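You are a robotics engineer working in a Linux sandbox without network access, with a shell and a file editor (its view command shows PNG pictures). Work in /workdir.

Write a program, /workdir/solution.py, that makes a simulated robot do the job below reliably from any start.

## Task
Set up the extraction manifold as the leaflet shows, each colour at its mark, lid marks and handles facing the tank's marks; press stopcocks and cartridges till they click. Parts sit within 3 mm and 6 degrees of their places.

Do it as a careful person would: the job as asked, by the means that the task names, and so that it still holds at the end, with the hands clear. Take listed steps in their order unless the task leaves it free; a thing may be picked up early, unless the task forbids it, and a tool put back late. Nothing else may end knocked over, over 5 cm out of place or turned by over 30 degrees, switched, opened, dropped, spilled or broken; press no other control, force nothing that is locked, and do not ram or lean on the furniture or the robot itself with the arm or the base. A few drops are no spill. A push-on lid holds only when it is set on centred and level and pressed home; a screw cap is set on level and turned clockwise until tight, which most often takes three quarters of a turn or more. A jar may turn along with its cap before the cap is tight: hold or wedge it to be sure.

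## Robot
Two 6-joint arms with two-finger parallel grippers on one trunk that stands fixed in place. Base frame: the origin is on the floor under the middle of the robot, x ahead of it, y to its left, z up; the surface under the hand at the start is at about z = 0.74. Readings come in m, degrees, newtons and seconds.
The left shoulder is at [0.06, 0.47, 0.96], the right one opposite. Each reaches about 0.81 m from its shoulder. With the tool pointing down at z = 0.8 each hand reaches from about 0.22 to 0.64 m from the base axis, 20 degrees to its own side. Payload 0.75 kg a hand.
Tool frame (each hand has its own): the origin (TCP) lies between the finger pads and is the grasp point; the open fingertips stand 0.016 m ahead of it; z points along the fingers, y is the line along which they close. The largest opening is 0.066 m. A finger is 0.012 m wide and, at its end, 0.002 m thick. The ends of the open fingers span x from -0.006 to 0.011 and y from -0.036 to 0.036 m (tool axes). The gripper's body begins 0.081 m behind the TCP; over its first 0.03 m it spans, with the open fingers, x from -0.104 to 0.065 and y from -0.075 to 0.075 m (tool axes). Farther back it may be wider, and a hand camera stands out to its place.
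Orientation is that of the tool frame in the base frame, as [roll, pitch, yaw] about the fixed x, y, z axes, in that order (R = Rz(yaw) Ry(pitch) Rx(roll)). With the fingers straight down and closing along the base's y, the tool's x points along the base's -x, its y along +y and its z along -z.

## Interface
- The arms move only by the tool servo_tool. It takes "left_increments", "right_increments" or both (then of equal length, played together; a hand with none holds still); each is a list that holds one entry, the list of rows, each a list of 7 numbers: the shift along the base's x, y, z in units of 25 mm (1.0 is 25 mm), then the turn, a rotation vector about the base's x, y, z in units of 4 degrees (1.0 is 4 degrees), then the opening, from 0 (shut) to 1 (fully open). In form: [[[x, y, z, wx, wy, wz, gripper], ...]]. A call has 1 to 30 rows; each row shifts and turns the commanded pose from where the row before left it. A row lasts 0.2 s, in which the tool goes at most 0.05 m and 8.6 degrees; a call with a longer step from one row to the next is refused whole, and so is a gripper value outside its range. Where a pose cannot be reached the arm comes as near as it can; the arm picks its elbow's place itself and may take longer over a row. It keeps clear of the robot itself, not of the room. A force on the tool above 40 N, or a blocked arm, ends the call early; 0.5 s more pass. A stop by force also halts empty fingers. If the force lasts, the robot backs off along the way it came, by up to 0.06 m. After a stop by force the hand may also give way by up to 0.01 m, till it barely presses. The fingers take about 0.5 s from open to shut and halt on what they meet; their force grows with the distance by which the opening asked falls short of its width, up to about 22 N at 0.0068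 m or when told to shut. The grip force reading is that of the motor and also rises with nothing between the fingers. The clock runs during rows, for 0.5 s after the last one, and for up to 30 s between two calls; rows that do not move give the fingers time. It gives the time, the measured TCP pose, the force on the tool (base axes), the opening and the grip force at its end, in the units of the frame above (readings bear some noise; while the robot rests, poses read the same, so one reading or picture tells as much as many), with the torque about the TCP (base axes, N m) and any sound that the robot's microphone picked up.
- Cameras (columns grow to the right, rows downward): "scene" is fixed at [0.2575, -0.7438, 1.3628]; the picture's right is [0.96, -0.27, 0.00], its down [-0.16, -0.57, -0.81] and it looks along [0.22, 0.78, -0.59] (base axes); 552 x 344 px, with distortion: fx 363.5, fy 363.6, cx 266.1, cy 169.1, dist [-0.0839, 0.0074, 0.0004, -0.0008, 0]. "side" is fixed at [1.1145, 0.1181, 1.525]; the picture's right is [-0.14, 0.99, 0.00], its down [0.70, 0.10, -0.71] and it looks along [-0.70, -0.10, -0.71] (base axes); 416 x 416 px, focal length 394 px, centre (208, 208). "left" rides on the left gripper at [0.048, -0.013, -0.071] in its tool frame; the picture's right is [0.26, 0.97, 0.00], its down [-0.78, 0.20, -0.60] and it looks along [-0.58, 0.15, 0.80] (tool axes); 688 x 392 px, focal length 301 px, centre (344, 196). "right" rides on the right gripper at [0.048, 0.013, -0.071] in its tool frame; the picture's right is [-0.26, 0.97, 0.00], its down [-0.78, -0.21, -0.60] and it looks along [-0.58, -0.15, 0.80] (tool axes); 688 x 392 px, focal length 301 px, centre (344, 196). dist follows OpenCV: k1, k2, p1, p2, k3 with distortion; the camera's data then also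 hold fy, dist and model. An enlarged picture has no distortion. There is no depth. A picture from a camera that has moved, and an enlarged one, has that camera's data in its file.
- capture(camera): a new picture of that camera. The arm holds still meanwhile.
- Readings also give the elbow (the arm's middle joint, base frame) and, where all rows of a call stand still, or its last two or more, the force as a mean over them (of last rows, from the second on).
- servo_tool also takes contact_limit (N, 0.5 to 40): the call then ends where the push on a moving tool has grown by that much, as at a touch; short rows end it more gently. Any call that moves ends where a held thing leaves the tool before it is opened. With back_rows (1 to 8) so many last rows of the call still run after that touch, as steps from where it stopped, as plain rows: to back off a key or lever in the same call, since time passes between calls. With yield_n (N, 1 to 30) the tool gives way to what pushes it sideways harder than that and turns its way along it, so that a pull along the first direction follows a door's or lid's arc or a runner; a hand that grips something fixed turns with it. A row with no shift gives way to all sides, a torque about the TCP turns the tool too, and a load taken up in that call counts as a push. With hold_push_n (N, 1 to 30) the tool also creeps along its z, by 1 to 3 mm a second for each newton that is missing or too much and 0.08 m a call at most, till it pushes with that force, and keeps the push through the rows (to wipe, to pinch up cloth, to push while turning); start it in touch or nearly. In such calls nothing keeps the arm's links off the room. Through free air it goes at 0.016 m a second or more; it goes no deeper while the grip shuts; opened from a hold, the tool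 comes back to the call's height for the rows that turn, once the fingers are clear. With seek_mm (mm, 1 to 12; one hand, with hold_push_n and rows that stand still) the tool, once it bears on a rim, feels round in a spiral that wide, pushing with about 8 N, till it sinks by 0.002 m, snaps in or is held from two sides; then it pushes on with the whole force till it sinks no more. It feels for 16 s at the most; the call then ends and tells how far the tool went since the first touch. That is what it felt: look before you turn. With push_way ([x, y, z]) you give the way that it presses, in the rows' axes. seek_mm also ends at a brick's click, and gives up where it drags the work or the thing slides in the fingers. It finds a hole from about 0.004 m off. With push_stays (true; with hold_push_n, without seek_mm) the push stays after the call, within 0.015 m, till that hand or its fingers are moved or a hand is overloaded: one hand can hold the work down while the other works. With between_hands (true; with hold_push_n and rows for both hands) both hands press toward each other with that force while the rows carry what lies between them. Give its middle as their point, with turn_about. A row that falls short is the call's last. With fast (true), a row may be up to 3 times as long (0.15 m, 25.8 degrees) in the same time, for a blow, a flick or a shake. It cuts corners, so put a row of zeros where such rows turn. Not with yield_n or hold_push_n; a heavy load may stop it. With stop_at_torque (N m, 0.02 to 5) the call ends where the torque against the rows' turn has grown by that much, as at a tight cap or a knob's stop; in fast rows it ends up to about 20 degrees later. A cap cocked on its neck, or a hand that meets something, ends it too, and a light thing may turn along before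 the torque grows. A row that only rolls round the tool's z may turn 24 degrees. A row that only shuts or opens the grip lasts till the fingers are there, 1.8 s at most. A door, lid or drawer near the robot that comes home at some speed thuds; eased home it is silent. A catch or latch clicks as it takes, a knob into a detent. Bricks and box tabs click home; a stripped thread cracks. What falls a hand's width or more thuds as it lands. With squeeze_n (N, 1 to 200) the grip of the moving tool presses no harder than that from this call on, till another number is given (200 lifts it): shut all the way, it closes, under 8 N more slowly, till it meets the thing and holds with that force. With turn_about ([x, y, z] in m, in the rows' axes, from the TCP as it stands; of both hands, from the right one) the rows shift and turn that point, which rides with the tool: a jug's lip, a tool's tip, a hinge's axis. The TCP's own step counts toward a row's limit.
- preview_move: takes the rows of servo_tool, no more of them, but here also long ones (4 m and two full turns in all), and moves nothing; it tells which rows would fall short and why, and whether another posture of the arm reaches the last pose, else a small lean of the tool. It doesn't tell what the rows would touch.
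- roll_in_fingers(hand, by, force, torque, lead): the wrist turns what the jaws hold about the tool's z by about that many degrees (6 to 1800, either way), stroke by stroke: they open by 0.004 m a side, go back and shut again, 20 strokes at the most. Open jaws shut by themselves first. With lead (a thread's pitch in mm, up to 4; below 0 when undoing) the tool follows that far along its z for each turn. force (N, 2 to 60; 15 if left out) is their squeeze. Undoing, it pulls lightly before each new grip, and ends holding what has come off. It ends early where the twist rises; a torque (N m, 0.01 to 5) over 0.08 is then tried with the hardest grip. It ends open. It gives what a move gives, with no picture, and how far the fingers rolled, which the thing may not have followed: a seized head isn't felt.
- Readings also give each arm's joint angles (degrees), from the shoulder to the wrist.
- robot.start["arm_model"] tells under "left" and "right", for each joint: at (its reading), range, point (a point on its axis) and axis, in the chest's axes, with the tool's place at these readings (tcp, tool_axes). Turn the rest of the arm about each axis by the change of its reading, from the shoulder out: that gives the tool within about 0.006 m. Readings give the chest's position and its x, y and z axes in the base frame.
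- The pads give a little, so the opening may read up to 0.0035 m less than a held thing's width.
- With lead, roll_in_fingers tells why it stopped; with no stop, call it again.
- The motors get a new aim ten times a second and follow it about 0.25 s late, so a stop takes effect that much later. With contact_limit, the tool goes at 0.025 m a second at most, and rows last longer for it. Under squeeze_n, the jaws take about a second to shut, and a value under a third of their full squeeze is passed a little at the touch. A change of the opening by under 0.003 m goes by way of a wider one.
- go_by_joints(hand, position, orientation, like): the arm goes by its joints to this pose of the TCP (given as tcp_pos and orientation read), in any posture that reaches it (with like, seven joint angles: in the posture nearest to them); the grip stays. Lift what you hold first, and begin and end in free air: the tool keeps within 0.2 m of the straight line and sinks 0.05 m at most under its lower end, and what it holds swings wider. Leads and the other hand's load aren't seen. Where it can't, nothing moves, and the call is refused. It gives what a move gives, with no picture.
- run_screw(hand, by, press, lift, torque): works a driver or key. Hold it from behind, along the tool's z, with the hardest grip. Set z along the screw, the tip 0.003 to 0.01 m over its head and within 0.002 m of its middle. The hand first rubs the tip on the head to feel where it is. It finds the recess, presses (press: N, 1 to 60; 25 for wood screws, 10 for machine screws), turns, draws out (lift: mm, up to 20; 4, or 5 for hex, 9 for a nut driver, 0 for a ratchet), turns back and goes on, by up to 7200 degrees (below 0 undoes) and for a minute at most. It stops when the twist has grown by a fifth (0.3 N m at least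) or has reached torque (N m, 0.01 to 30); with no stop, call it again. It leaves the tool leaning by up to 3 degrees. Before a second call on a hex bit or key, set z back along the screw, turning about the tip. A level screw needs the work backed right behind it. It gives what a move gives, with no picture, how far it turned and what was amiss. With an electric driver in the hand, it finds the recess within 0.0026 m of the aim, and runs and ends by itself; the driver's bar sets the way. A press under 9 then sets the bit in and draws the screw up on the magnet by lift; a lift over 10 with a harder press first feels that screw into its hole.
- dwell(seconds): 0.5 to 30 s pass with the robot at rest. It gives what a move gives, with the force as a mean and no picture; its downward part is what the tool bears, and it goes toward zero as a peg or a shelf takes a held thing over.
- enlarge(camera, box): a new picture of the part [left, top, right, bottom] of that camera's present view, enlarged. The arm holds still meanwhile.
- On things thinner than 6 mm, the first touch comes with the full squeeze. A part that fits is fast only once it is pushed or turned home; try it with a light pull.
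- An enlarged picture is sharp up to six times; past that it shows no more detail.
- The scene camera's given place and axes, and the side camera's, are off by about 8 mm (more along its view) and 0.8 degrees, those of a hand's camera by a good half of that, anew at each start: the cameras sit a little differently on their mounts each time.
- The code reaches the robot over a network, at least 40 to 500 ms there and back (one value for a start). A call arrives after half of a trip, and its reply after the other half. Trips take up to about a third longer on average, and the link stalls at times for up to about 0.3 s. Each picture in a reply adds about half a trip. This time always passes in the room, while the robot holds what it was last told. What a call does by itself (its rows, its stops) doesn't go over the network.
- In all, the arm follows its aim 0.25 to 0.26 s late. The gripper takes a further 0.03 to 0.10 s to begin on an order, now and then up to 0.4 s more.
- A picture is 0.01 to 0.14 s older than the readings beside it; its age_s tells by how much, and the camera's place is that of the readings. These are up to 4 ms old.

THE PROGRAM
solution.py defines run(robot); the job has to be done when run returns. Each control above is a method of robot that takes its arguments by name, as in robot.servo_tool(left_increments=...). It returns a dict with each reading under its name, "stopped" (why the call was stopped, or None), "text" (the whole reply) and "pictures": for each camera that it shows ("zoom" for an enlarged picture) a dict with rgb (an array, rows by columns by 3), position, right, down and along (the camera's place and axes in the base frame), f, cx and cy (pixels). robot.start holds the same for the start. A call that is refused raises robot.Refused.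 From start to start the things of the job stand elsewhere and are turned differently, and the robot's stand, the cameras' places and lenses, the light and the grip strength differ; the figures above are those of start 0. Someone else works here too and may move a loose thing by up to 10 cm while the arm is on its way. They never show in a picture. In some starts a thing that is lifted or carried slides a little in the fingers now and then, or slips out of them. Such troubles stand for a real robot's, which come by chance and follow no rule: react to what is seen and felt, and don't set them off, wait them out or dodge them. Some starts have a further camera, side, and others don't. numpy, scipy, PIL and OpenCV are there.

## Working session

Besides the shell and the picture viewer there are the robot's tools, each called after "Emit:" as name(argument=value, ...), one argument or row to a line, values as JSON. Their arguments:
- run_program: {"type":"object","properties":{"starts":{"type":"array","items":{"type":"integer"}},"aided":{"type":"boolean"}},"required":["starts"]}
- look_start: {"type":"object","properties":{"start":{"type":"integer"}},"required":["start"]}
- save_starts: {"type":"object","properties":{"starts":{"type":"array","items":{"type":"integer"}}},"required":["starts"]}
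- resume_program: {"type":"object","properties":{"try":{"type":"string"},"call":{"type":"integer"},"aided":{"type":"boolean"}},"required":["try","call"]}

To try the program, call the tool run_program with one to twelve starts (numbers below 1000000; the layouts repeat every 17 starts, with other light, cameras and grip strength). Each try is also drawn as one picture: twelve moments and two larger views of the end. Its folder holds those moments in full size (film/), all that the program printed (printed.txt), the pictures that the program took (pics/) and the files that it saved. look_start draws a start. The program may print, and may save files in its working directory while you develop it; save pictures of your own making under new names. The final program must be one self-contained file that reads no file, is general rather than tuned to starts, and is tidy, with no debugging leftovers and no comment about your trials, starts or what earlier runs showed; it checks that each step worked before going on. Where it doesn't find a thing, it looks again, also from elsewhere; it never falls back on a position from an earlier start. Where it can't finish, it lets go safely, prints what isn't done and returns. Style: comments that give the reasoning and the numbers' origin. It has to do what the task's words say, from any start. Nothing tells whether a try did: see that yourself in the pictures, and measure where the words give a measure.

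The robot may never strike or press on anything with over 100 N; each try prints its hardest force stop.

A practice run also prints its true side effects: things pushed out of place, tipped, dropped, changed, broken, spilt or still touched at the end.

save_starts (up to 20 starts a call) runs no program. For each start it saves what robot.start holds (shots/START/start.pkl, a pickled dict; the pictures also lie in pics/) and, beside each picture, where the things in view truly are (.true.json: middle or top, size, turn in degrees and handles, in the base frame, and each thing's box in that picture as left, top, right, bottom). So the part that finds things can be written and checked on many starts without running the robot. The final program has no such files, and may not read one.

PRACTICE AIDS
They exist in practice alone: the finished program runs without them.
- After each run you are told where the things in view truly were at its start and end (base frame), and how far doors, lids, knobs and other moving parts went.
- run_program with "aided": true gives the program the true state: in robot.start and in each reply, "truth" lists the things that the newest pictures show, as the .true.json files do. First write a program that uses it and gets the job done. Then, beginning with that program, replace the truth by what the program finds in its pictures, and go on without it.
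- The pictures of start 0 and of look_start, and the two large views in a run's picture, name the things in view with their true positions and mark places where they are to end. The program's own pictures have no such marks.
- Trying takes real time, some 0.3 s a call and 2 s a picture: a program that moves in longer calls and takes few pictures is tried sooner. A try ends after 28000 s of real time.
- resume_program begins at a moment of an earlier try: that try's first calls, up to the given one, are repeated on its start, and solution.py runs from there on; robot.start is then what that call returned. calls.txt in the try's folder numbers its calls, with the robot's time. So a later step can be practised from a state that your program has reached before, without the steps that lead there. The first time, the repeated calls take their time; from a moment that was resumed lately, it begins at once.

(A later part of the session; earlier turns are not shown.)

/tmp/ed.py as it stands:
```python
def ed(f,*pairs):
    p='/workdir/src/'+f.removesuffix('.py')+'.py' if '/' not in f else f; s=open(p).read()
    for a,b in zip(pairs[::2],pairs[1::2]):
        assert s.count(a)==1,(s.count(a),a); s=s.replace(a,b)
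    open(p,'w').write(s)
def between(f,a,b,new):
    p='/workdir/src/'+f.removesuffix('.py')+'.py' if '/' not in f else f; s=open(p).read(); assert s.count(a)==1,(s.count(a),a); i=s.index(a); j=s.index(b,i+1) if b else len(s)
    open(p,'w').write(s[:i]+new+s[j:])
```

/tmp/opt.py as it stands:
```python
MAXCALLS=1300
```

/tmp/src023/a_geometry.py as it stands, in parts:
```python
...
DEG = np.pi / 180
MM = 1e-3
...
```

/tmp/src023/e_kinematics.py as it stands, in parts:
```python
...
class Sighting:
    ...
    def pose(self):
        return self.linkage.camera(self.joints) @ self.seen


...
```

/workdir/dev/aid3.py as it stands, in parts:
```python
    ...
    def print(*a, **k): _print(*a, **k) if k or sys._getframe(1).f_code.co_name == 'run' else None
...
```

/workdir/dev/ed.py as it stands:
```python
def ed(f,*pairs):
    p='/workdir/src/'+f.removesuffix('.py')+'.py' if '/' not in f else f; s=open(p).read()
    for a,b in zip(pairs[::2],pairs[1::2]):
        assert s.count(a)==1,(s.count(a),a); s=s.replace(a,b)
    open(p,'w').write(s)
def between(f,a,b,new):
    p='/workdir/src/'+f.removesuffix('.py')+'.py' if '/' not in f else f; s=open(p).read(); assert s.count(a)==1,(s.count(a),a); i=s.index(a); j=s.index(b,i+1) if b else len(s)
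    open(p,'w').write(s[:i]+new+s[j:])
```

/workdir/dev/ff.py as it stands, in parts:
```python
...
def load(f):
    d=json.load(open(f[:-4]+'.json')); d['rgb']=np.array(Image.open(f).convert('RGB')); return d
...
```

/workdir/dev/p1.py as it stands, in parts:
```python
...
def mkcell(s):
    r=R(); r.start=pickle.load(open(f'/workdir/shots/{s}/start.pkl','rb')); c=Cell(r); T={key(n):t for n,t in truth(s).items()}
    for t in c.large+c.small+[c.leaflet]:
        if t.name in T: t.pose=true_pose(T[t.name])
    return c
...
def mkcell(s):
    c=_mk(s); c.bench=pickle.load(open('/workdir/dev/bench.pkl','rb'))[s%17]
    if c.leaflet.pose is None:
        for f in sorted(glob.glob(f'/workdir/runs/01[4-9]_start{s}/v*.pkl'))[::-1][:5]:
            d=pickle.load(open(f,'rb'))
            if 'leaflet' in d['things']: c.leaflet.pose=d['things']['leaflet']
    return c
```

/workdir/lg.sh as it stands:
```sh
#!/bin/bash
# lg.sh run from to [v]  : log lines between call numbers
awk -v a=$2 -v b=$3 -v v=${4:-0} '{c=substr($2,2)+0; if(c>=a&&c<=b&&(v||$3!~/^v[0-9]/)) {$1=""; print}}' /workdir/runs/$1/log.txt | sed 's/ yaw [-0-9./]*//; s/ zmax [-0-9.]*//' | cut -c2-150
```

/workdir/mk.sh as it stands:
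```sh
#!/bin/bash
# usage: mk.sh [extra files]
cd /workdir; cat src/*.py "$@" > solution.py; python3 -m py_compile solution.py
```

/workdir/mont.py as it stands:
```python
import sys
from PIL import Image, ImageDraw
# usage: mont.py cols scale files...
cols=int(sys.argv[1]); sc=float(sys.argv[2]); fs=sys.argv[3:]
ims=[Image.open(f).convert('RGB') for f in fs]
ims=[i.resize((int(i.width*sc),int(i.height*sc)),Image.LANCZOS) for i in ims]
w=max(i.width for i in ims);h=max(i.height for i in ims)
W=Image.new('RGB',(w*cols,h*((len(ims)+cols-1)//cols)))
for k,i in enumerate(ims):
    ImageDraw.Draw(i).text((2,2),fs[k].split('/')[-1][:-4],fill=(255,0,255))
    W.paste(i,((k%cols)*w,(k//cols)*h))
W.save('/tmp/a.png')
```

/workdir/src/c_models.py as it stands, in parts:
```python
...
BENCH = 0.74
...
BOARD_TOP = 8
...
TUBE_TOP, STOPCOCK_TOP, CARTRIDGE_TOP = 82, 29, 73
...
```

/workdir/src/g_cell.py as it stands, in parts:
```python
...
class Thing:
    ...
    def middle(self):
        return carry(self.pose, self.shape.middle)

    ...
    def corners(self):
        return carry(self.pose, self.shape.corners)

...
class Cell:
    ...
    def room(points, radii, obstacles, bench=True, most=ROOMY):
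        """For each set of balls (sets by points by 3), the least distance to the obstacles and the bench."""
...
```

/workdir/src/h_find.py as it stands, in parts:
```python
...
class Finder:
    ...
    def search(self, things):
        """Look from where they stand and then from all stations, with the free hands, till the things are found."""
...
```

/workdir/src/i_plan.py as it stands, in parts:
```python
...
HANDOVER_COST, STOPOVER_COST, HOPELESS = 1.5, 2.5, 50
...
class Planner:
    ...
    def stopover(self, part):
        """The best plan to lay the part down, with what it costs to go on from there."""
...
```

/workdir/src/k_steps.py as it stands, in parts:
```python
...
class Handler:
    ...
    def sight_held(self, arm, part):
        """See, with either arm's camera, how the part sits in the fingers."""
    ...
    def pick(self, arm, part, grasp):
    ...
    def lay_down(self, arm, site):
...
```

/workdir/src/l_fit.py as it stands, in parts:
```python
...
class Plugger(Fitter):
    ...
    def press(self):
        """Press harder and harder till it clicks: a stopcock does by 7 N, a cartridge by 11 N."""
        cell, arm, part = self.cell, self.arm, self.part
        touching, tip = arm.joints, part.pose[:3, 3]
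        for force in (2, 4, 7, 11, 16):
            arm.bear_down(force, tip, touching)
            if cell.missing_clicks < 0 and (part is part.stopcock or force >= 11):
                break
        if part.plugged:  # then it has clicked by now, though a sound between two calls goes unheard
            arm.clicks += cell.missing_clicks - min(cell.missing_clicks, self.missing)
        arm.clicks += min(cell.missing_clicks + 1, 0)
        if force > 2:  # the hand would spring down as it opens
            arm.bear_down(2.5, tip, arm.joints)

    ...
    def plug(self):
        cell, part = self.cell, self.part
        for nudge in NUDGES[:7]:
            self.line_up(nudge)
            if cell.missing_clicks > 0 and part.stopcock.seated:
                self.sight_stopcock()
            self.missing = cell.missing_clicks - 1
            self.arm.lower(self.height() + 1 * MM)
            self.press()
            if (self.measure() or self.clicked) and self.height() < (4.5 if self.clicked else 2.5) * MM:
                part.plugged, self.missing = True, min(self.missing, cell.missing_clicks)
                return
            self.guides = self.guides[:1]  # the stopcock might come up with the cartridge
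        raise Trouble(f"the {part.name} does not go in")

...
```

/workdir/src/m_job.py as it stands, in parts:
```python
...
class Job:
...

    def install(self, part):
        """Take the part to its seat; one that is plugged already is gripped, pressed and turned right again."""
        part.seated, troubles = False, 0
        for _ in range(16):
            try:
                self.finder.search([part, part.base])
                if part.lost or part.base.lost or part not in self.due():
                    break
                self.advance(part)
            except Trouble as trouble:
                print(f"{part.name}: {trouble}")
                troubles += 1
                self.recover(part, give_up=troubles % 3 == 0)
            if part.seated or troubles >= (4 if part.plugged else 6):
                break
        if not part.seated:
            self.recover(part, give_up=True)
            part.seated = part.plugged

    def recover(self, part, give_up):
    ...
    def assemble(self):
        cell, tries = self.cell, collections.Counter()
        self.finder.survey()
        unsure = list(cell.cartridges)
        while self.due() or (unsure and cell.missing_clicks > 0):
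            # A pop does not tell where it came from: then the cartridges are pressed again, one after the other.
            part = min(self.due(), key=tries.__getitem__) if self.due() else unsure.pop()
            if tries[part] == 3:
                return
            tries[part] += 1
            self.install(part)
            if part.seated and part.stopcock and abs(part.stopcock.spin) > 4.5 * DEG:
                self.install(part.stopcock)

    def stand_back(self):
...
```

```bash
cd /workdir; ls runs/025_start32 | grep -v "^v[0-9]" | head -40 | tr '\n' ' '; ls runs/025_start32/film | tr '\n' ' '; ./lg.sh 025_start32 422 432 1 | cut -c1-200; sed -n 420,433p runs/025_start32/calls.txt | cut -c1-200; cat dev/aid3.py | head -80
```

```text
calls.txt film film.png log.txt moves.pkl pics printed.txt shots.pkl solution.py state_1113.pkl state_172.pkl state_220.pkl state_259.pkl state_290.pkl state_318.pkl state_422.pkl state_491.pkl state_537.pkl state_589.pkl state_637.pkl state_685.pkl state_750.pkl state_799.pkl state_88.pkl state_958.pkl 00_0s.png 01_55s.png 02_98s.png 03_218s.png 04_350s.png 05_541s.png 06_747s.png 07_1038s.png 08_1279s.png 09_1577s.png 10_1846s.png 11_2088s.png c422 v95 r lid m0.93 n145 [0.2 0.7 1. -0.1 0.2 0.1] err [-2. 2.2 1. ] tilt 0.2/0
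c422 v95 r tank m0.00 n0 [0. 0. 0. 0. 0. 0.] err [-2.6 3.4 0.5] tilt 0.0/0
c422 v96 l lid m0.95 n212 [-0.2 1.3 0.4 0. 0. 0. ] err [-2.5 2.8 0.4] tilt 0.0/0
c422 v96 l tank m0.58 n80 [-0.7 1.2 1.8 -0.5 -0.7 0. ] err [-4.1 5.1 2.2] tilt 0.9/0
c422 v95 r lid m0.93 n145 [-0. -0.2 0.2 -0.1 0.1 0.1] err [-2. 2.2 1. ] tilt 0.2/0
c422 v95 r tank m0.00 n0 [0. 0. 0. 0. 0. 0.] err [-3. 3.5 0.6] tilt 0.1/0
c422 v96 l lid m0.95 n213 [0.1 -0.2 -0.3 0.1 0. 0. ] err [-2. 2.2 0.5] tilt 0.1/0
c422 v96 l tank m0.58 n82 [0.2 0.4 1.6 -0.5 -0.7 0.1] err [-3.5 4.4 2. ] tilt 0.9/0
c422 v95 r lid m0.93 n145 [0. -0.1 0.1 -0.1 0.1 0.1] err [-2. 2.3 0.9] tilt 0.2/0
c422 v95 r tank m0.00 n0 [0. 0. 0. 0. 0. 0.] err [-3. 3.5 0.6] tilt 0.1/0
c422 v96 l lid m0.95 n213 [0. -0. -0.1 0.1 0.1 0. ] err [-2. 2.3 0.7] tilt 0.1/0
c422 v96 l tank m0.57 n83 [0.3 0. 0.5 -0.6 -0.7 0.1] err [-3.3 4.1 0.9] tilt 1.0/0
c422 MEASURE True off [0.5 0.6 0.8] ang [0. 0.1 0.1] truly [1.8 0.5 0.5] tilt 0
c422 RESULT lid True truly [1.8 0.5 0.5] tilt 0 cpu 46
c422 INSTALL red stopcock
c422 PLAN red stopcock 1.8R(2,z23 l30)
c426 v97 r red stopcock m0.52 n57 [0.4 0.7 0.2 -0.6 1.7 -1.3] err [0.4 3.6 0.6] tilt 41.4/41
c426 v97 rests red stopcock m0.54 n46 err [-0. 8.8 -4.5] tilt 115.1/41
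c427 settle right 1 [0.3 1.2 -1.5 0. 0.2 -0.2]
c430 TEXT ['heard: thud'] None
c431 settle right 3 [-0.4 0. 1. 0.1 0.1 0.2]
c432 grip right 0.0 10.4 [0.2 -0.3 0.2]
420 866.6 s servo_tool
421 866.8 s capture
422 867.0 s enlarge
423 872.9 s servo_tool
424 873.1 s capture
425 878.3 s servo_tool
426 878.4 s enlarge
427 881.6 s servo_tool
428 883.5 s servo_tool
429 884.9 s servo_tool
430 886.4 s servo_tool
431 887.9 s servo_tool
432 889.4 s servo_tool
433 891.5 s servo_tool
def _wrap(cls, name, before=None, after=None):
    f = getattr(cls, name)
    def g(self, *a, **k):
        if before: note(*before(self, *a))
        t = time.process_time(); r = f(self, *a, **k)
        if after: note(*after(self, r, *a), *([f'cpu {time.process_time() - t:.0f}'] if time.process_time() - t > 2 else []))
        return r
    setattr(cls, name, g)
def _off(s): o = s.offsets() / MM; return f"off {o.mean(0)} zmax {o[:, 2].max():.1f} ang {step_between(s.at(0), s.part.pose)[3:] / DEG}"
_wrap(Planner, 'plan', after=lambda s, r, p: ('PLAN', p.name, r, '' if r.site is None else r.site[:3, 3] / MM))
_wrap(Gauge, 'ranked', after=lambda s, r, *a: ('vantage', len(r)))
_wrap(Gauge, 'measure', after=lambda s, r, *a: ('MEASURE' if isinstance(s, Fitter) else 'TAP', r, _off(s), truly(s.part)))
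_wrap(Plugger, 'press', before=lambda s: ('touch', _off(s)), after=lambda s, r: ('pressed', s.cell.missing_clicks, _off(s)))
_wrap(Arm, 'ease_onto', before=lambda s, p, t: ('ease', (carry(s.hand, p) - t) / MM), after=lambda s, r, p, t: ('eased', (carry(s.hand, p) - t) / MM))
_wrap(Fitter, 'enter', after=lambda s, r, c, *a: ('ENTERED', c / MM, _off(s)))
_wrap(Arm, 'bear_down', before=lambda s, f, *p: ('bear', f))
_wrap(Job, 'install', after=lambda s, r, p: ('RESULT', p.name, p.seated, truly(p)))
_wrap(Job, 'recover', before=lambda s, *a: ('TROUBLE', sys.exc_info()[1]))
_wrap(Cell, 'lose', before=lambda s, t: ('LOSE', t.name, sys._getframe(2).f_code.co_name))
_rc = Cell.reconsider
def rc_(self, views, part, *a):
    p = part.pose; _rc(self, views, part, *a)
    if part.pose is not p: note('RECONSIDERED', part.name, step_between(p, part.pose) / U6)
Cell.reconsider = rc_
_wrap(Planner, 'making_way', after=lambda s, r, p, o: ('PLAN slide', r, '' if r.site is None else step_between(o, r.site) / U6))
_wrap(Handler, 'slide_tank', after=lambda s, r, p: ('SLID miss', step_between(p.site, s.cell.tank.pose) / U6))
_install = Job.install
def install_(self, part):
    c = self.cell
    pickle.dump(dict(arms=[(a.linkage.errors, a.linkage.lens, a.gains, a.aim, a.opening, a.clicks, a.mount, a.wide) for a in c.arms], things=[(t.pose, t.lost, t.seated, t.plugged) for t in c.large + c.small], bench=c.bench, truth=DBG['truth'], calls=DBG['calls']), open(f"state_{DBG['calls']}.pkl", 'wb'))
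    note('INSTALL', part.name)
    if part.name == os.environ.get('STOP', globals().get('STOP')) or DBG['calls'] > globals().get('MAXCALLS', 2500): raise SystemExit
    _install(self, part)
Job.install = install_
_survey = Finder.survey
def survey_(self):
    c = self.cell
    if not globals().get('STATE'):
        _survey(self)
        for t in c.large + c.small: note('SURVEY', t.name, 'LOST' if t.lost else versus(t, t.pose))
        return
    d = pickle.load(open(STATE, 'rb')); DBG['truth'] = d['truth']; DBG['calls'] = d['calls']
    for a, (e, *rest) in zip(c.arms, d['arms']): a.linkage.set_errors(e); a.linkage.lens, a.gains, a.aim, a.opening, a.clicks, a.mount, a.wide = rest
    for t, s in zip(c.large + c.small, d['things']): t.pose, t.lost, t.seated, t.plugged = s
    c.bench = d['bench']
Finder.survey = survey_
def run(robot):
    global print
    _print = __import__("builtins").print
    def print(*a, **k): _print(*a, **k) if k or sys._getframe(1).f_code.co_name == 'run' else None
    if globals().get('STATE') and 'left_joint angles' not in robot.start: robot.start.update({k: v for k, v in robot.dwell(seconds=0.5).items() if k != 'pictures'})
    robot = Spy(robot); t0 = time.time(); job = Job(robot); cell = job.cell
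    try: job.assemble(); job.stand_back()
    except SystemExit: pass
    except Exception: note(traceback.format_exc()); print(traceback.format_exc()[-400:])
    if DBG['truth']:
        for cam in robot.start.get('pictures', ()):
            if cam in ('scene', 'side'): robot.capture(camera=cam)
        for p in [cell.rack, cell.lid] + cell.small: note('END', p.name, truly(p))
    print('seated', sum(t.seated for t in cell.known()), 'missing', cell.missing_clicks, DBG['calls'], DBG['pics'], round(time.time() - t0), round(time.process_time()), __import__("resource").getrusage(0).ru_maxrss // 1024)
```

```bash
cd /workdir; cd dev; cat > /tmp/q.py <<'EOF'
import pickle,numpy as np,glob
for n in (88,172,220,259,290,318,422,491):
    try: d=pickle.load(open(f'/workdir/runs/025_start32/state_{n}.pkl','rb'))
    except Exception as e: print(e); continue
    T=d['truth']; print(n,[(k[:9],np.round(T[k]['centre'],3).tolist()) for k in T if k in('blue cartridge','yellow cartridge','cartridge board')], np.round(d['bench'],2).tolist() if n==88 else '')
EOF
python3 /tmp/q.py; cd ..; rm -f /tmp/a.png; python3 mont.py 2 1.0 runs/025_start32/film/0[5-7]*.png runs/025_start32/v097.jpg
```

```text
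88 [('yellow ca', [0.54, -0.457, 0.756]), ('blue cart', [0.467, -0.494, 0.752]), ('cartridge', [0.506, -0.357, 0.759])] [[0.26, -0.54], [0.79, 0.44]]
172 [('yellow ca', [0.54, -0.457, 0.756]), ('blue cart', [0.467, -0.494, 0.752]), ('cartridge', [0.506, -0.357, 0.759])] 
220 [('yellow ca', [0.54, -0.457, 0.756]), ('blue cart', [0.467, -0.494, 0.752]), ('cartridge', [0.506, -0.357, 0.759])] 
259 [('yellow ca', [0.54, -0.457, 0.756]), ('blue cart', [0.467, -0.494, 0.752]), ('cartridge', [0.506, -0.357, 0.759])] 
290 [('yellow ca', [0.54, -0.457, 0.756]), ('blue cart', [0.467, -0.494, 0.752]), ('cartridge', [0.506, -0.357, 0.759])] 
318 [('yellow ca', [0.54, -0.457, 0.756]), ('blue cart', [0.467, -0.494, 0.752]), ('cartridge', [0.506, -0.357, 0.759])] 
422 [('yellow ca', [0.54, -0.457, 0.756]), ('blue cart', [0.467, -0.494, 0.752]), ('cartridge', [0.506, -0.357, 0.759])] 
491 [('yellow ca', [0.537, -0.456, 0.756]), ('blue cart', [0.603, -0.614, 0.009]), ('cartridge', [0.504, -0.356, 0.759])] 
```

View /tmp/a.png

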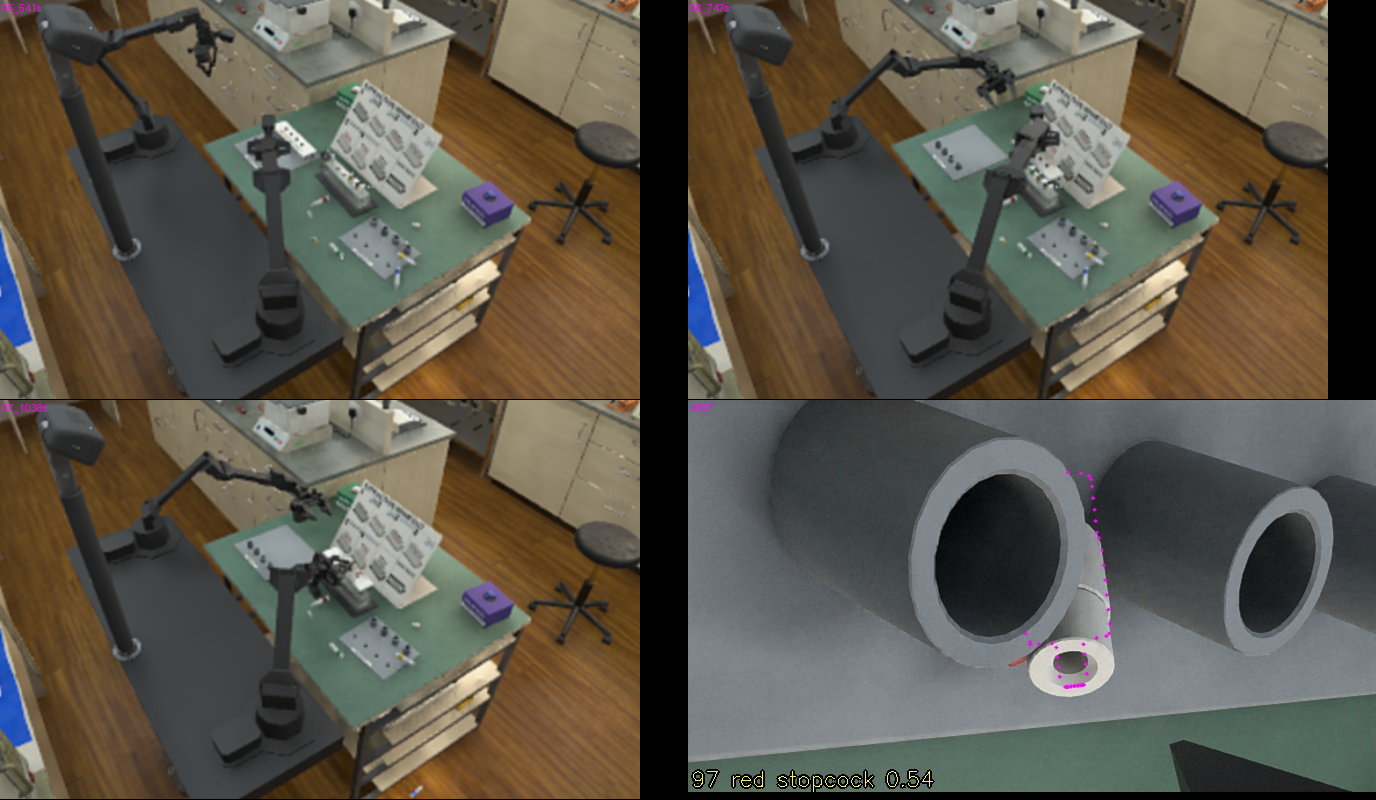

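```bash
cd /workdir; cat src/i_plan.py; grep "SURVEY" runs/025_start32/log.txt | cut -c1-110 | grep -i "board\|red stop"
```

```text
# ------------------------------------------------------------------------------------------
# Choosing grasps. A part must be taken as it lies and set down upright, far from the shoulders,
# so one grasp seldom serves for both. Then it goes from hand to hand, once or twice.
# ------------------------------------------------------------------------------------------

APPROACH = 45 * MM  # the straight last stretch toward a grasp
EASY_ROOM = 5 * MM  # about twice what the hand misses its aim by
HANDOVER_COST, STOPOVER_COST, HOPELESS = 1.5, 2.5, 50
AROUND = 24         # grasps round an axis, 15 degrees apart


def strain(value, easy, impossible):
    """A cost: none while the value is easy, up to 1 at the impossible, and infinite beyond."""
    share = np.nan_to_num((easy - value) / (easy - impossible), nan=2)
    return np.where(share > 1, np.inf, np.maximum(share, 0) ** 2)


def reach(arm, hands):
    """Cost of passing through a few hand poses, given along the stack's last axis."""
    q = np.nan_to_num(arm.linkage.posture(hands), nan=np.pi)
    margin = np.minimum(q - JOINT_RANGE[0], JOINT_RANGE[1] - q).min(-1)
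    # A nearly straight elbow or wrist needs large joint moves for small corrections.
    cost = (strain(margin / DEG, 19, 4) + strain(q[..., 2] / DEG, 50, 26)
            + 0.08 * (q[..., 3] ** 2 + 0.5 * q[..., 5] ** 2))
    return cost.max(-1) + strain(np.ptp(q, axis=-2).max(-1) / DEG, 30, 70)


class Grasps:
    """Hand poses in a part's frame, each with the width gripped and a cost."""

    def __init__(self, poses, widths, costs):
        self.poses = poses.reshape(-1, 4, 4)
        self.widths, self.costs = [np.broadcast_to(v, poses.shape[:-2]).ravel() for v in (widths, costs)]

    @staticmethod
    def joined(sets):
        return Grasps(*map(np.concatenate, zip(*[(grasps.poses, grasps.widths, grasps.costs) for grasps in sets])))

    def __getitem__(self, index):
        return Grasps(self.poses[index], self.widths[index], self.costs[index])

    def plus(self, costs):
        return Grasps(self.poses, self.widths, self.costs + costs)

    def shunning(self, grasp):
        """With that grasp and those like it made dearer."""
        unlike = np.linalg.norm((self.poses - grasp.poses)[:, :3] * [1, 1, 1, 50], axis=(1, 2))
        return self.plus(np.clip(1 - unlike, 0, 0.7))

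    def cheapest(self, count):
        order = np.argsort(self.costs, kind="stable")[:count]
        return self[order[np.isfinite(self.costs[order])]]


def round_grasps(x, height, width, leans, cost=0.0, deep=4, around=np.arange(AROUND) * 360 / AROUND):
    """Grasps across an upright cylinder (mm). Lean 0 comes from above, 90 from the side; the hand's
    camera may be on either side, and the fingertips reach deep beyond the axis."""
    lean, flip, side = np.meshgrid(leans, [0, 180], around, indexing="ij")
    poses = (shift(x * MM, 0, height * MM) @ turn(2, side * DEG) @ turn(1, (180 - lean) * DEG)
             @ turn(2, flip * DEG) @ shift(z=deep * MM))
    return Grasps(poses, width * MM, cost)


class Relay:
    """The ways to pass a part from grasps of one arm to grasps of the other. costs begins as a
    hopeful guess from reach alone; check() works one pair out in full."""
    TURNS = Rotation.random(500, random_state=0).as_matrix()

    def __init__(self, cell, part, giver, given, taken):
        self.cell, self.part, self.arms, self.sets = cell, part, (giver, cell.other(giver)), (given, taken)
        ahead = max(0.36, cell.bench[0, 0] + 0.08)  # over the bench, in case it falls
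        self.sites = shift(np.resize([ahead, ahead + 0.08], len(self.TURNS)), 0, 1.0 + part.shape.radius / 2)
        self.sites[:, :3, :3] = self.TURNS
        self.sites = self.sites @ shift(*-part.shape.middle)
        self.reaches = [reach(arm, (self.sites @ grasps.poses[:, None])[:, :, None]).astype(np.float32)
                        for arm, grasps in zip(self.arms, self.sets)]
        facing = angle_between(given.poses[:, None, :3, 2], taken.poses[:, :3, 2]) / DEG
        along = np.abs(given.poses[:, None, :3, 3] - taken.poses[:, :3, 3]).max(-1)
        self.fixed = given.costs[:, None] + taken.costs + strain(facing, 110, 55) + strain(along, 12 * MM, 6 * MM)
        self.costs = self.fixed + [(row + self.reaches[1]).min(1) for row in self.reaches[0]]
        self.checked = {}

    def check(self, i, j):
        pair = self.sets[0][i], self.sets[1][j]
        between = inverse(pair[0].poses[0]) @ pair[1].poses[0]
        spare, backs = 2 * self.part.spare, shift(z=np.array([0, -0.2, -0.5]) * APPROACH)
        room = ROOMY
        for holder, mover, pose in ((pair[0], pair[1], between), (pair[1], pair[0], inverse(between))):
            still = [(Hand.at(holder.widths[0]).body, np.eye(4))]
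            for gap, poses in ((mover.widths[0], pose[None]), (mover.widths[0] + spare, pose @ backs)):
                hand = Hand.at(gap)
                if room > 0:
                    room = min(room, self.cell.room(carry(poses, hand.points), hand.radii, still, bench=False).min())
        cost, site = self.fixed[i, j] + 2 * strain(room, EASY_ROOM, 1 * MM), None
        if np.isfinite(cost):
            sites = self.sites[np.argsort(self.reaches[0][i] + self.reaches[1][j])[:6]]
            extra = np.zeros(len(sites))
            for arm, grasp in zip(self.arms, pair):
                hands, hand = (sites @ grasp.poses[0])[:, None] @ shift(z=[-APPROACH, 0]), Hand.at(WIDE_OPEN / 2)
                room = self.cell.room(carry(hands, hand.points[::5]), hand.radii[::5], self.cell.obstacles([self.part]))
                extra += reach(arm, hands) + strain(room.min(1), ROOMY, ROOMY / 2)
            cost, site = cost + extra.min(), sites[extra.argmin()]
        self.costs[i, j], self.checked[i, j] = cost, site


class Plan:
    """How a part gets to its seat: the first grasp and, unless that will do, the site to which the
    part is taken, for the other hand's grasp or else to be laid down there."""

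    def __init__(self, cost=np.inf, arm=None, grasp=None, next_grasp=None, site=None):
        self.cost, self.arm, self.grasp, self.next_grasp, self.site = cost, arm, grasp, next_grasp, site

    def __lt__(self, other):
        return self.cost < other.cost


class Planner:
    def __init__(self, cell):
        self.cell = cell
        self.finishes = {}

    def crowding(self, part, hands, widths, costs, graze=0.0):
        """The costs with what it adds that the opened hand comes near other things at these poses.
        The fingertips may come nearer by graze to what is under them."""
        obstacles, room = self.cell.obstacles([part]), np.where(np.isfinite(costs), ROOMY, 0)
        for width in np.unique(widths):
            hand = Hand.at(part.opening(width))
            raised = np.outer(np.interp(hand.points[:, 2], [-20 * MM, -5 * MM], [0, graze]), UP)
            # A thin sample of the hand's points comes first, as it rules out most poses.
            for k, stride in [(0, 15), (0, 1)] + [(k, 3) for k in range(1, hands.shape[1])]:
                left = np.flatnonzero((widths == width) & (room > 0))
                for some in np.array_split(left, len(left) // (60 * stride) + 1) if len(left) else ():
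                    points = carry(hands[some, k], hand.points[::stride]) + raised[::stride]
                    room[some] = np.minimum(room[some], Cell.room(points, hand.radii[::stride], obstacles, most=EASY_ROOM))
        return costs + 2 * strain(room, EASY_ROOM, 0.5 * MM)

    def picking(self, arm, part, grasps, pose):
        """Cost of taking the part with each grasp from this pose, or of laying it there."""
        at = pose @ grasps.poses
        way = at[:, None] @ shift(z=np.array([0, -0.4, -1]) * APPROACH)
        costs = reach(arm, np.concatenate([way, (shift(z=part.lift) @ at)[:, None]], 1))
        costs[np.isinf(grasps.costs)] = np.inf
        return self.crowding(part, way, grasps.widths, costs, 2.5 * MM)  # the soft arm touches the bench gently

    def placing(self, arm, part, at, widths):
        """Cost of seating the part with the hand ending at each of these poses in the frame of its base."""
        way = part.base.pose @ shift(z=np.array([0, 0.15, 0.4, 1]) * part.hover) @ at[:, None]
        return self.crowding(part, way[:, :3], np.broadcast_to(widths, len(at)), reach(arm, way))

    def finishing(self, arm, part):
        """Cost of seating the part with each of its grasps, in the best of its seats."""
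        key = arm, part, len(self.cell.manifold())
        base, costs = self.finishes.get(key, (None, None))
        if base is None or np.abs(base - part.base.pose).max() > 0.012:
            grasps = part.grasps
            costs, seating = np.full(len(grasps.costs), np.inf), part.seating(grasps.poses)
            stride = AROUND if part.round else 1
            for seat, penalty in zip(part.seats[::stride], part.seat_costs[::stride]):
                tried = np.flatnonzero(np.isfinite(seating + grasps.costs) & (costs > penalty))
                if len(tried):
                    found = self.placing(arm, part, seat @ grasps.poses[tried], grasps.widths[tried])
                    costs[tried] = np.minimum(costs[tried], found + penalty)
                if part.round:
                    costs = np.repeat(costs.reshape(-1, AROUND).min(1), AROUND)
            self.finishes[key] = base, costs = part.base.pose, costs + seating
        return costs

    def seat_for(self, arm, part):
        """The best seat for the part as the arm holds it, and its cost."""
        grasp = inverse(arm.in_hand)
        if part.plugged:
            return part.seat @ turn(2, part.round * part.spin), 0.0
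        costs = self.placing(arm, part, part.seats @ grasp, arm.gap) + part.seat_costs + part.seating(grasp)
        return part.seats[costs.argmin()], costs.min()

    def relayed(self, part, arm, sets):
        """The best plan through these sets of grasps, held by the arm and the other one in turn."""
        if not all(len(grasps.costs) for grasps in sets):
            return Plan()
        relays = [Relay(self.cell, part, giver, given, taken)
                  for giver, given, taken in zip((arm, self.cell.other(arm)), sets, sets[1:])]
        best = Plan()
        for count in range(2500):
            totals = relays[0].costs.min(0) + (relays[1].costs.min(1) if len(relays) > 1 else 0)
            j = totals.argmin()
            if totals[j] + HANDOVER_COST * len(relays) >= best.cost or (count > 300 and best.arm):
                break
            pairs = [(relays[0].costs[:, j].argmin(), j)] + [(j, relay.costs[j].argmin()) for relay in relays[1:]]
            for relay, pair in zip(relays, pairs):
                if pair not in relay.checked:
                    relay.check(*pair)
            cost = sum(relay.costs[pair] for relay, pair in zip(relays, pairs)) + HANDOVER_COST * len(relays)
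            if cost < best.cost:
                best = Plan(cost - 1e-6, arm, sets[0][pairs[0][0]], sets[1][j], relays[0].checked[pairs[0]])
        return best

    def carrying(self, part):
        """The best plan in which the part is not laid down on the way."""
        cell, grasps, holder = self.cell, part.grasps, self.cell.holder(part)
        ends = {arm: grasps.plus(self.finishing(arm, part)) for arm in cell.arms}
        starts = self.holds(part)
        if holder:  # a little keener on the grasp in hand than on a fresh one, so that it isn't passed to and fro
            plans = [Plan(self.seat_for(holder, part)[1] - 1, holder, starts[holder])]
        else:
            direct = {arm: end.plus(self.picking(arm, part, end, part.pose)).cheapest(1) for arm, end in ends.items()}
            plans = [Plan()] + [Plan(best.costs[0], arm, best) for arm, best in direct.items() if len(best.costs)]
        for handovers, (arm, start) in itertools.product((1, 2), starts.items()):
            start = start.plus(0 if part.light else 2 * STOPOVER_COST)  # a heavy part is rather laid down
            last = ends[cell.other(arm) if handovers == 1 else arm].cheapest(250)
            least = np.min(start.costs, initial=np.inf) + np.min(last.costs, initial=np.inf) + HANDOVER_COST * handovers
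            if not part.plugged and least + 0.7 * handovers < min(plans).cost:
                plans.append(self.relayed(part, arm, [start] + [self.middles(part)] * (handovers - 1) + [last]))
        return min(plans)

    def plan(self, part):
        plan = self.carrying(part)
        least = min(self.finishing(arm, part).min() for arm in self.cell.arms) + 2 * HANDOVER_COST * part.light
        if plan.cost > least + STOPOVER_COST and not part.plugged:
            plan = min(plan, self.stopover(part))
        return plan

    def middles(self, part):
        return part.grasps.plus(self.cell.random.uniform(0, 0.5, len(part.grasps.costs))).cheapest(150)

    def holds(self, part):
        """For each arm, the best ways to hold the part as it is now, whatever is to follow."""
        holder, holds = self.cell.holder(part), {}
        if holder:
            return {holder: Grasps(inverse(holder.in_hand), holder.gap, 0.0)}
        for arm in self.cell.arms:
            holds[arm] = part.grasps.plus(self.picking(arm, part, part.grasps, part.pose))
            if part.round:  # all grasps round its axis lead on alike, so only the best of each ring counts
                rings = holds[arm].costs.reshape(-1, AROUND)
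                holds[arm] = holds[arm].plus(np.where(rings > rings.min(1, keepdims=True), np.inf, 0).ravel())
        if part.light and min(grasps.costs.min() for grasps in holds.values()) > 1.2:
            for arm in holds:
                far = part.far_grasps.plus(self.picking(arm, part, part.far_grasps, part.pose))
                holds[arm] = Grasps.joined([holds[arm], part.by_pads(far.cheapest(600))])
        return {arm: grasps.cheapest(120) for arm, grasps in holds.items() if np.isfinite(grasps.costs).any()}

    def free_places(self, part):
        """Poses of the part just over the bench or a board, clear of all else; those near the middle come first."""
        cell, holder, obstacles = self.cell, self.cell.holder(part), self.cell.obstacles([part])
        # Well off the bench's edge, and short of the boxes that stand along its far side.
        low, high = cell.bench[0] + 0.04, np.minimum(cell.bench[1] - 0.04, cell.bench[0] + (0.48, np.inf))
        # It is laid as it would lie by itself, or else hung straight down from the fingers and left to topple.
        attitudes = [rest for rest in part.rests if abs(rest[2, 2]) < 0.9] or part.rests
        for k in range(20000):
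            hung = holder and part.light and k > 600 and k % 2
            pose = turn(1, np.pi) @ holder.in_hand if hung else cell.random.choice(attitudes)
            pose = turn(2, cell.random.uniform(0, 2 * np.pi)) @ pose
            pose[:2, 3] = (low + high) / 2 + (high - low) * cell.random.uniform(-0.5, 0.5, 2) * min(0.5 + k / 1000, 1)
            if holder and not part.light and k < 100:  # a heavy part that is slipping is best put down close by
                pose = shift(*part.pose[:2, 3] + cell.random.normal(0, 2 * MM * k, 2)) @ turn(2, heading(part.pose[:3, 0]))
            pose[2, 3] += BENCH + 1.5 * MM - carry(pose, part.shape.corners)[:, 2].min()
            skin = carry(pose, part.shape.skin[::3])
            if any((np.abs(carry(inverse(board.pose), skin)) < board.shape.half)[:, :2].all()
                   for board in cell.boards if not board.lost):
                pose[2, 3] += BOARD_TOP * MM
                skin[:, 2] = np.maximum(skin[:, 2], BENCH + 13 * MM) + BOARD_TOP * MM
            if (skin[:, :2].clip(low, high) == skin[:, :2]).all() and cell.room(skin, 0, obstacles, False) > 12 * MM:
                yield pose

    def layings(self, part):
        """Plans that lay the part down somewhere else."""
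        holds = {arm: grasps for arm, grasps in self.holds(part).items() if len(grasps.costs)}
        for site in itertools.islice(self.free_places(part), 500 * bool(holds)):
            options = [(arm, grasps.plus(self.picking(arm, part, grasps, site))) for arm, grasps in holds.items()]
            plan = min(Plan(grasps.costs.min() + STOPOVER_COST, arm, grasps.cheapest(1), site=site) for arm, grasps in options)
            if plan < Plan():
                yield plan

    def stopover(self, part):
        """The best plan to lay the part down, with what it costs to go on from there."""
        onward = {arm: part.grasps.plus(0 if part.light else self.finishing(arm, part)) for arm in self.cell.arms}
        choices = []
        for plan in self.layings(part):
            hope = min(grasps.plus(self.picking(arm, part, grasps, plan.site)).costs.min() for arm, grasps in onward.items())
            choices.append((plan.cost + min(hope, HOPELESS), plan))
            if sum(cost < HOPELESS for cost, _ in choices) == 20:
                break
        plans = [plan for _, plan in sorted(choices)[:4]]
        for plan in plans:
            with self.cell.supposing(part, plan.site):
                plan.cost += min(self.carrying(part).cost, HOPELESS)
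        return min(plans, default=Plan())

    def making_way(self, part, origin):
        """The best plan to slide the tank away from a part that it hems in, by under 5 cm and 30 degrees from its origin."""
        cell, tank, plans = self.cell, self.cell.tank, [Plan()]
        others, holds = cell.obstacles(cell.manifold()), self.holds(tank)
        for far, way, spin in itertools.product((30, 40), turn(2, np.arange(0, 360, 20) * DEG), (0, -11, 11, -22, 22)):
            site = shift(*far * MM * way[:3, 0]) @ origin @ turn(2, spin * DEG)
            if cell.room(carry(site, tank.shape.skin), 0, others, bench=False) > 5 * MM:
                with cell.supposing(tank, site):
                    cost = min((grasps.costs[0] for grasps in self.holds(part).values()), default=np.inf)
                    for arm, grasps in holds.items() if np.isfinite(cost) else ():
                        grasps = grasps.plus(self.picking(arm, tank, grasps, site) + cost + (far + abs(spin)) / 100)
                        plans.append(Plan(grasps.costs.min(), arm, grasps.cheapest(1), site=site))
        return min(plans)

    def vantages(self, arm, part, count=3000):
        """Joint angles, each with a cost, from which the arm's camera looks at the part crosswise to the other one."""
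        cell, other = self.cell, self.cell.other(arm)
        target = part.pose[:3, 3]
        around, roll = cell.random.uniform(0, 2 * np.pi, (2, count))
        slant, far = cell.random.uniform(25, 75, count) * DEG, cell.random.uniform(0.17, 0.3, count) + part.shape.radius
        # The target is put 18 degrees up in the picture, above the fingers.
        cameras = (shift(*target) @ turn(2, around) @ turn(1, np.pi - slant) @ turn(2, roll) @ shift(z=-far)
                   @ turn(0, -18 * DEG))
        hands = cameras @ inverse(arm.linkage.lens)
        joints = arm.linkage.posture(hands)
        parallel = unit(target - cameras[:, :3, 3]) @ unit(target - other.linkage.camera(other.joints)[:3, 3])
        costs = reach(arm, hands[:, None]) + parallel ** 2 + 0.3 * np.nan_to_num(np.abs(joints - arm.joints)).max(1)
        for k in np.argsort(costs)[:min(500, np.isfinite(costs).sum())]:
            if cell.room_along(arm, joints[k][None])[0] > 0.9 * ROOMY:
                yield joints[k], costs[k]


167s c88 SURVEY tube board err [-5.1 1.9 -0.1] tilt 0.0/0 yaw -89.7/-90.0
167s c88 SURVEY cartridge board err [-1.3 2.2 -0.1] tilt 0.0/0 yaw -84.2/-85.0
167s c88 SURVEY red stopcock err [-0.2 3.1 0.6] tilt 40.3/41 yaw 60.2/58.0
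```

```bash
cd /workdir; ./mk.sh; cd dev; cat > /tmp/q.py <<'EOF'
from p1 import *
for s in range(17):
    c=mkcell(s); o=[]
    for p in c.cartridges:
        if p.pose is None: continue
        tilt=np.arccos(p.pose[2,2])/DEG; edge=np.abs(c.bench-p.middle[:2]).min()
        if abs(tilt-88)>2.5 or edge<0.06: o.append(f"{p.name[:3]} t{tilt:.0f} e{edge*1e3:.0f}")
    b=c.boards[1]
    on=[p.name[:1]+p.name.split()[1][:1] for p in c.stopcocks+c.cartridges if p.pose is not None and b.pose is not None and Cell.room(p.corners,0,[(b.shape,b.pose)],False)<10*MM]
    print(s,o,on,np.round(c.bench.ravel(),2))
EOF
PYTHONPATH=. OPENBLAS_NUM_THREADS=1 python3 /tmp/q.py
```

```text
Traceback (most recent call last):
  File "/tmp/q.py", line 1, in <module>
    from p1 import *
  File "/workdir/dev/p1.py", line 1, in <module>
    from v1 import *
  File "/workdir/dev/v1.py", line 2, in <module>
    import util0, base0, json, glob, pickle, time, os
  File "/workdir/dev/util0.py", line 3, in <module>
    import cv2,json,glob
ModuleNotFoundError: No module named 'cv2'
```

```bash
cd /workdir/dev; cp /tmp/q.py q_.py; OPENBLAS_NUM_THREADS=1 python3 q_.py
```

```text
0 [] ['bs'] [ 0.31 -0.49  0.79  0.49]
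1 [] ['gs', 'yc'] [ 0.21 -0.49  0.79  0.49]
2 ['gre t80 e179', 'blu t88 e56'] ['yc', 'gc'] [ 0.27 -0.54  0.79  0.44]
3 [] ['rs', 'bs', 'yc', 'gc', 'bc'] [ 0.31 -0.54  0.79  0.43]
4 ['red t88 e51', 'gre t79 e53', 'blu t80 e100'] ['gs', 'bs', 'rc', 'gc', 'bc'] [ 0.27 -0.44  0.79  0.54]
5 ['gre t81 e111'] ['rs', 'ys', 'rc', 'gc'] [ 0.31 -0.44  0.79  0.54]
6 ['blu t88 e32'] ['rc', 'yc', 'bc'] [ 0.11 -0.49  0.79  0.49]
7 ['yel t88 e48'] [] [ 0.26 -0.53  0.79  0.44]
8 [] ['ys', 'bs', 'rc', 'yc'] [ 0.26 -0.54  0.79  0.44]
9 ['red t88 e37', 'yel t88 e17'] ['rs', 'ys', 'bc'] [ 0.27 -0.44  0.79  0.53]
10 ['red t88 e16', 'yel t88 e41', 'gre t88 e34'] ['ys', 'gs'] [ 0.13 -0.44  0.79  0.53]
11 ['gre t88 e32'] ['rc'] [ 0.31 -0.38  0.79  0.59]
12 ['yel t88 e36'] ['rs', 'gs'] [ 0.22 -0.44  0.79  0.54]
13 ['red t92 e91', 'yel t88 e56'] ['rs', 'gs', 'rc', 'yc', 'gc', 'bc'] [ 0.27 -0.44  0.79  0.54]
14 ['gre t88 e32'] ['rs', 'gs'] [ 0.26 -0.49  0.79  0.49]
15 ['blu t80 e36'] ['rs', 'yc', 'bc'] [ 0.26 -0.53  0.79  0.44]
16 ['blu t88 e47'] ['rs', 'bc'] [ 0.22 -0.5   0.79  0.48]
```

```bash
cd /workdir; for r in 023_start15 024_start20 024_start30 025_start32 022_start12; do c=$(grep "bear 16" runs/$r/log.txt | head -1 | awk '{print substr($2,2)}'); echo "== $r"; ./lg.sh $r $((c-22)) $((c+8)) | grep -E "TEXT|bear|grip|RESULT|MEASURE" | sed "s/TEXT \['heard: //; s/'\] None//; s/MEASURE True off.*truly/M/; s/ \[[^]]*\]$//" | tr '\n' ';' | cut -c1-800; echo; done
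```

```text
== 023_start15
c799 M [-1. -0.3 11.3] tilt 1;c800 bear 2;c801 bear 4;c802 bear 7;c803 bear 11;c804 snap;c804 bear 2.5;c805 pop;c807 M [-1. -0.3 0.3] tilt 2;c808 grip right 25.8 25.7;c811 grip right 0.0 14.8;c812 pop;c812 bear 2;c813 snap;c813 bear 4;c814 bear 7;c815 bear 11;c816 bear 16;c817 bear 2.5;c819 grip right 25.8 25.7;c824 M [-1. -0.3 0.3] tilt 1;c824 RESULT green cartridge True truly [-1. -0.3 0.3] tilt 1 cpu 15;

== 024_start20
c524 M [-0. -1.4 13.6] tilt 3;c534 M [-0. -0.4 12.6] tilt 3;c535 bear 2;c536 bear 4;c537 bear 7;c538 bear 11;c539 bear 16;c540 snap;c540 bear 2.5;c543 M [-0. -0.9 -0.4] tilt 3;c544 grip left 23.0 22.9;

== 024_start30
c324 M [1.2 0.3 12.6] tilt 5;c335 M [0.8 2.3 12.6] tilt 6;c336 bear 2;c337 bear 4;c338 bear 7;c339 bear 11;c340 bear 16;c341 bear 2.5;c344 M [0. 1.1 0.6] tilt 6;c345 grip right 33.4 33.3;

== 025_start32
c509 M [1.1 -0. 46.6] tilt 1 cpu 3;c512 M [-0.9 0.9 15.6] tilt 1;c522 M [-0.9 -0.1 12.6] tilt 1;c523 bear 2;c524 bear 4;c525 bear 7;c526 bear 11;c527 bear 16;c528 snap;c528 bear 2.5;c531 M [0.1 -0. 0.6] tilt 1;c532 grip right 22.5 22.7;

== 022_start12
c528 M [1.8 -1.2 10.6] tilt 2;c532 M [0.5 -1.9 10.6] tilt 2;c539 M [1.5 -2.2 10.6] tilt 1;c540 bear 2;c541 bear 4;c542 bear 7;c543 bear 11;c544 bear 16;c545 bear 2.5;c548 M [1.1 0. 4.6] tilt 2;c551 M [1.8 -1.2 11.6] tilt 2;
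```

```bash
cd /workdir; cat > /tmp/q.py <<'EOF'
import glob,re
for f in sorted(glob.glob('/workdir/runs/0[12]?_start*/log.txt')):
    ev=[];name=None
    for l in open(f):
        w=l.split()
        if len(w)<3: continue
        if w[2]=='INSTALL': ev=[];name=' '.join(w[3:5])
        elif w[2]=='bear': ev.append(w[3])
        elif w[2]=='TEXT' and 'heard' in l: ev+= [x.upper() for x in re.findall('snap|pop',l)]
        elif w[2]=='grip': ev.append('shut' if w[4]=='0.0' else 'open')
        elif w[2]=='ease' and (not ev or ev[-1]!='e'): ev.append('e')
        elif w[2]=='RESULT' and name and 'cartridge' in name:
            s=' '.join(ev)
            if re.search(r'SNAP.*POP',s): print(f.split('/')[-2],name[:3],s[:170])
EOF
python3 /tmp/q.py | tail -32
```

```text
017_start11 gre shut open shut shut open POP 2 4 7 11 16 SNAP open shut 2 4 7 11 16 open shut open shut 2 4 POP 7 11 16 open shut 2 4 7 11 16 open shut 2 4 7 11 16 open shut open open op
017_start7 yel shut POP SNAP POP SNAP open shut open shut POP SNAP POP SNAP open shut 2 4 7 SNAP 2.5 open
017_start7 gre shut POP SNAP POP SNAP POP SNAP open shut POP SNAP POP 2 4 SNAP 7 SNAP 2.5 open
017_start9 red shut POP SNAP POP SNAP 2 4 POP 7 SNAP 11 SNAP 2.5 POP SNAP open
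017_start9 yel shut POP SNAP POP 2 4 7 11 SNAP 16 open shut 2 4 SNAP 2.5 POP open SNAP shut 2 POP 4 7 SNAP 2.5 open
017_start9 gre shut POP SNAP POP SNAP POP SNAP POP SNAP open shut POP open shut 2 4 7 11 16 open shut open shut 2 4 7 11 16 open shut 2 4 7 11 16 open shut 2 4 7 11 16 open shut open op
022_start3 blu shut e 2 4 7 SNAP 2.5 POP SNAP open
022_start3 red shut e 2 4 7 SNAP 2.5 POP open shut 2 4 7 11 16 2.5 open shut 2 4 7 11 16 2.5 open shut 2 4 7 11 16 open shut open POP shut 2 SNAP 4 7 11 16 2.5 open
022_start3 blu shut 2 4 7 11 16 2.5 open shut 2 4 7 11 16 2.5 open shut 2 4 7 11 16 2.5 open POP shut 2 SNAP 4 7 11 16 2.5 POP open shut 2 SNAP 4 7 11 16 2.5 POP SNAP open
023_start14 red shut e POP e 2 SNAP 4 7 11 SNAP 2.5 POP open SNAP shut 2 4 7 11 2.5 open
023_start15 gre shut e 2 4 7 11 SNAP 2.5 POP open shut POP 2 SNAP 4 7 11 16 2.5 open
023_start9 yel shut e POP 2 4 SNAP 7 11 SNAP 2.5 POP open SNAP shut POP 2 4 SNAP 7 11 2.5 open
023_start9 gre shut e 2 4 POP 7 SNAP SNAP 11 2.5 POP SNAP open
024_start20 red open open open open shut open shut e 2 4 7 SNAP 11 2.5 POP SNAP open
024_start23 blu shut e 2 4 7 SNAP 11 2.5 POP SNAP open
024_start24 yel shut e 2 4 7 11 SNAP 2.5 POP SNAP open
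024_start24 gre shut e 2 4 7 11 SNAP 2.5 POP open shut SNAP 2 POP 4 SNAP 7 11 2.5 open
024_start30 blu shut e 2 4 7 SNAP 11 2.5 POP open SNAP shut 2 4 7 11 2.5 open
025_start21 blu shut e POP e 2 4 SNAP 7 SNAP 11 2.5 POP open
025_start25 blu shut e 2 4 SNAP POP 7 SNAP 11 2.5 open
025_start26 yel shut e 2 POP 4 7 SNAP SNAP 11 2.5 POP SNAP open
025_start26 gre shut e 2 SNAP 4 POP 7 SNAP SNAP 11 2.5 open
025_start31 gre shut e 2 4 7 SNAP 11 2.5 POP SNAP open
025_start32 yel shut e 2 4 7 SNAP 11 2.5 POP open SNAP shut 2 4 7 11 2.5 open
025_start33 gre shut e 2 4 7 11 SNAP 2.5 POP open shut 2 4 SNAP 7 11 2.5 POP SNAP open
```

```bash
cd /workdir/dev; cat > e_.py <<'EOF'
from ed import *
ed('l_fit','''        arm.clicks += min(cell.missing_clicks + 1, 0)
''','''        arm.clicks += min(cell.missing_clicks + 1, 0)
        self.missing = min(self.missing, cell.missing_clicks)
''','''                part.plugged, self.missing = True, min(self.missing, cell.missing_clicks)
''','''                part.plugged = True
''')
ed('m_job','''    def install(self, part):''','''    def secure(self, cartridge):
        """One that leans on the board near the bench's edge would roll off at a jolt: lay it down farther in."""
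        if cartridge.lost or cartridge.handled or not 5 * DEG < np.arcsin(abs(cartridge.pose[2, 2])) < 30 * DEG:
            return
        if np.abs(self.cell.bench - cartridge.middle[:2]).min() < CARTRIDGE_TOP * MM:
            with contextlib.suppress(Trouble):
                plan = self.planner.stopover(cartridge)
                if plan.cost < HOPELESS and self.handler.pick(plan.arm, cartridge, plan.grasp):
                    self.handler.sight_held(plan.arm, cartridge)
                    self.handler.lay_down(plan.arm, plan.site)
            self.recover(cartridge, give_up=True)

    def install(self, part):''','''            tries[part] += 1
''','''            tries[part] += 1
            if part.stopcock and not part.lost and part.corners[:, 2].min() > BENCH + BOARD_TOP * MM / 2:
                for cartridge in cell.cartridges:  # the fingers may nudge the board that the part lies on
                    self.secure(cartridge)
''')
EOF
python3 e_.py; cd ..; grep -n "secure" src/m_job.py; ./mk.sh dev/dbg.py dev/aid3.py /tmp/opt.py
```

```text
47:    def secure(self, cartridge):
105:                    self.secure(cartridge)
```

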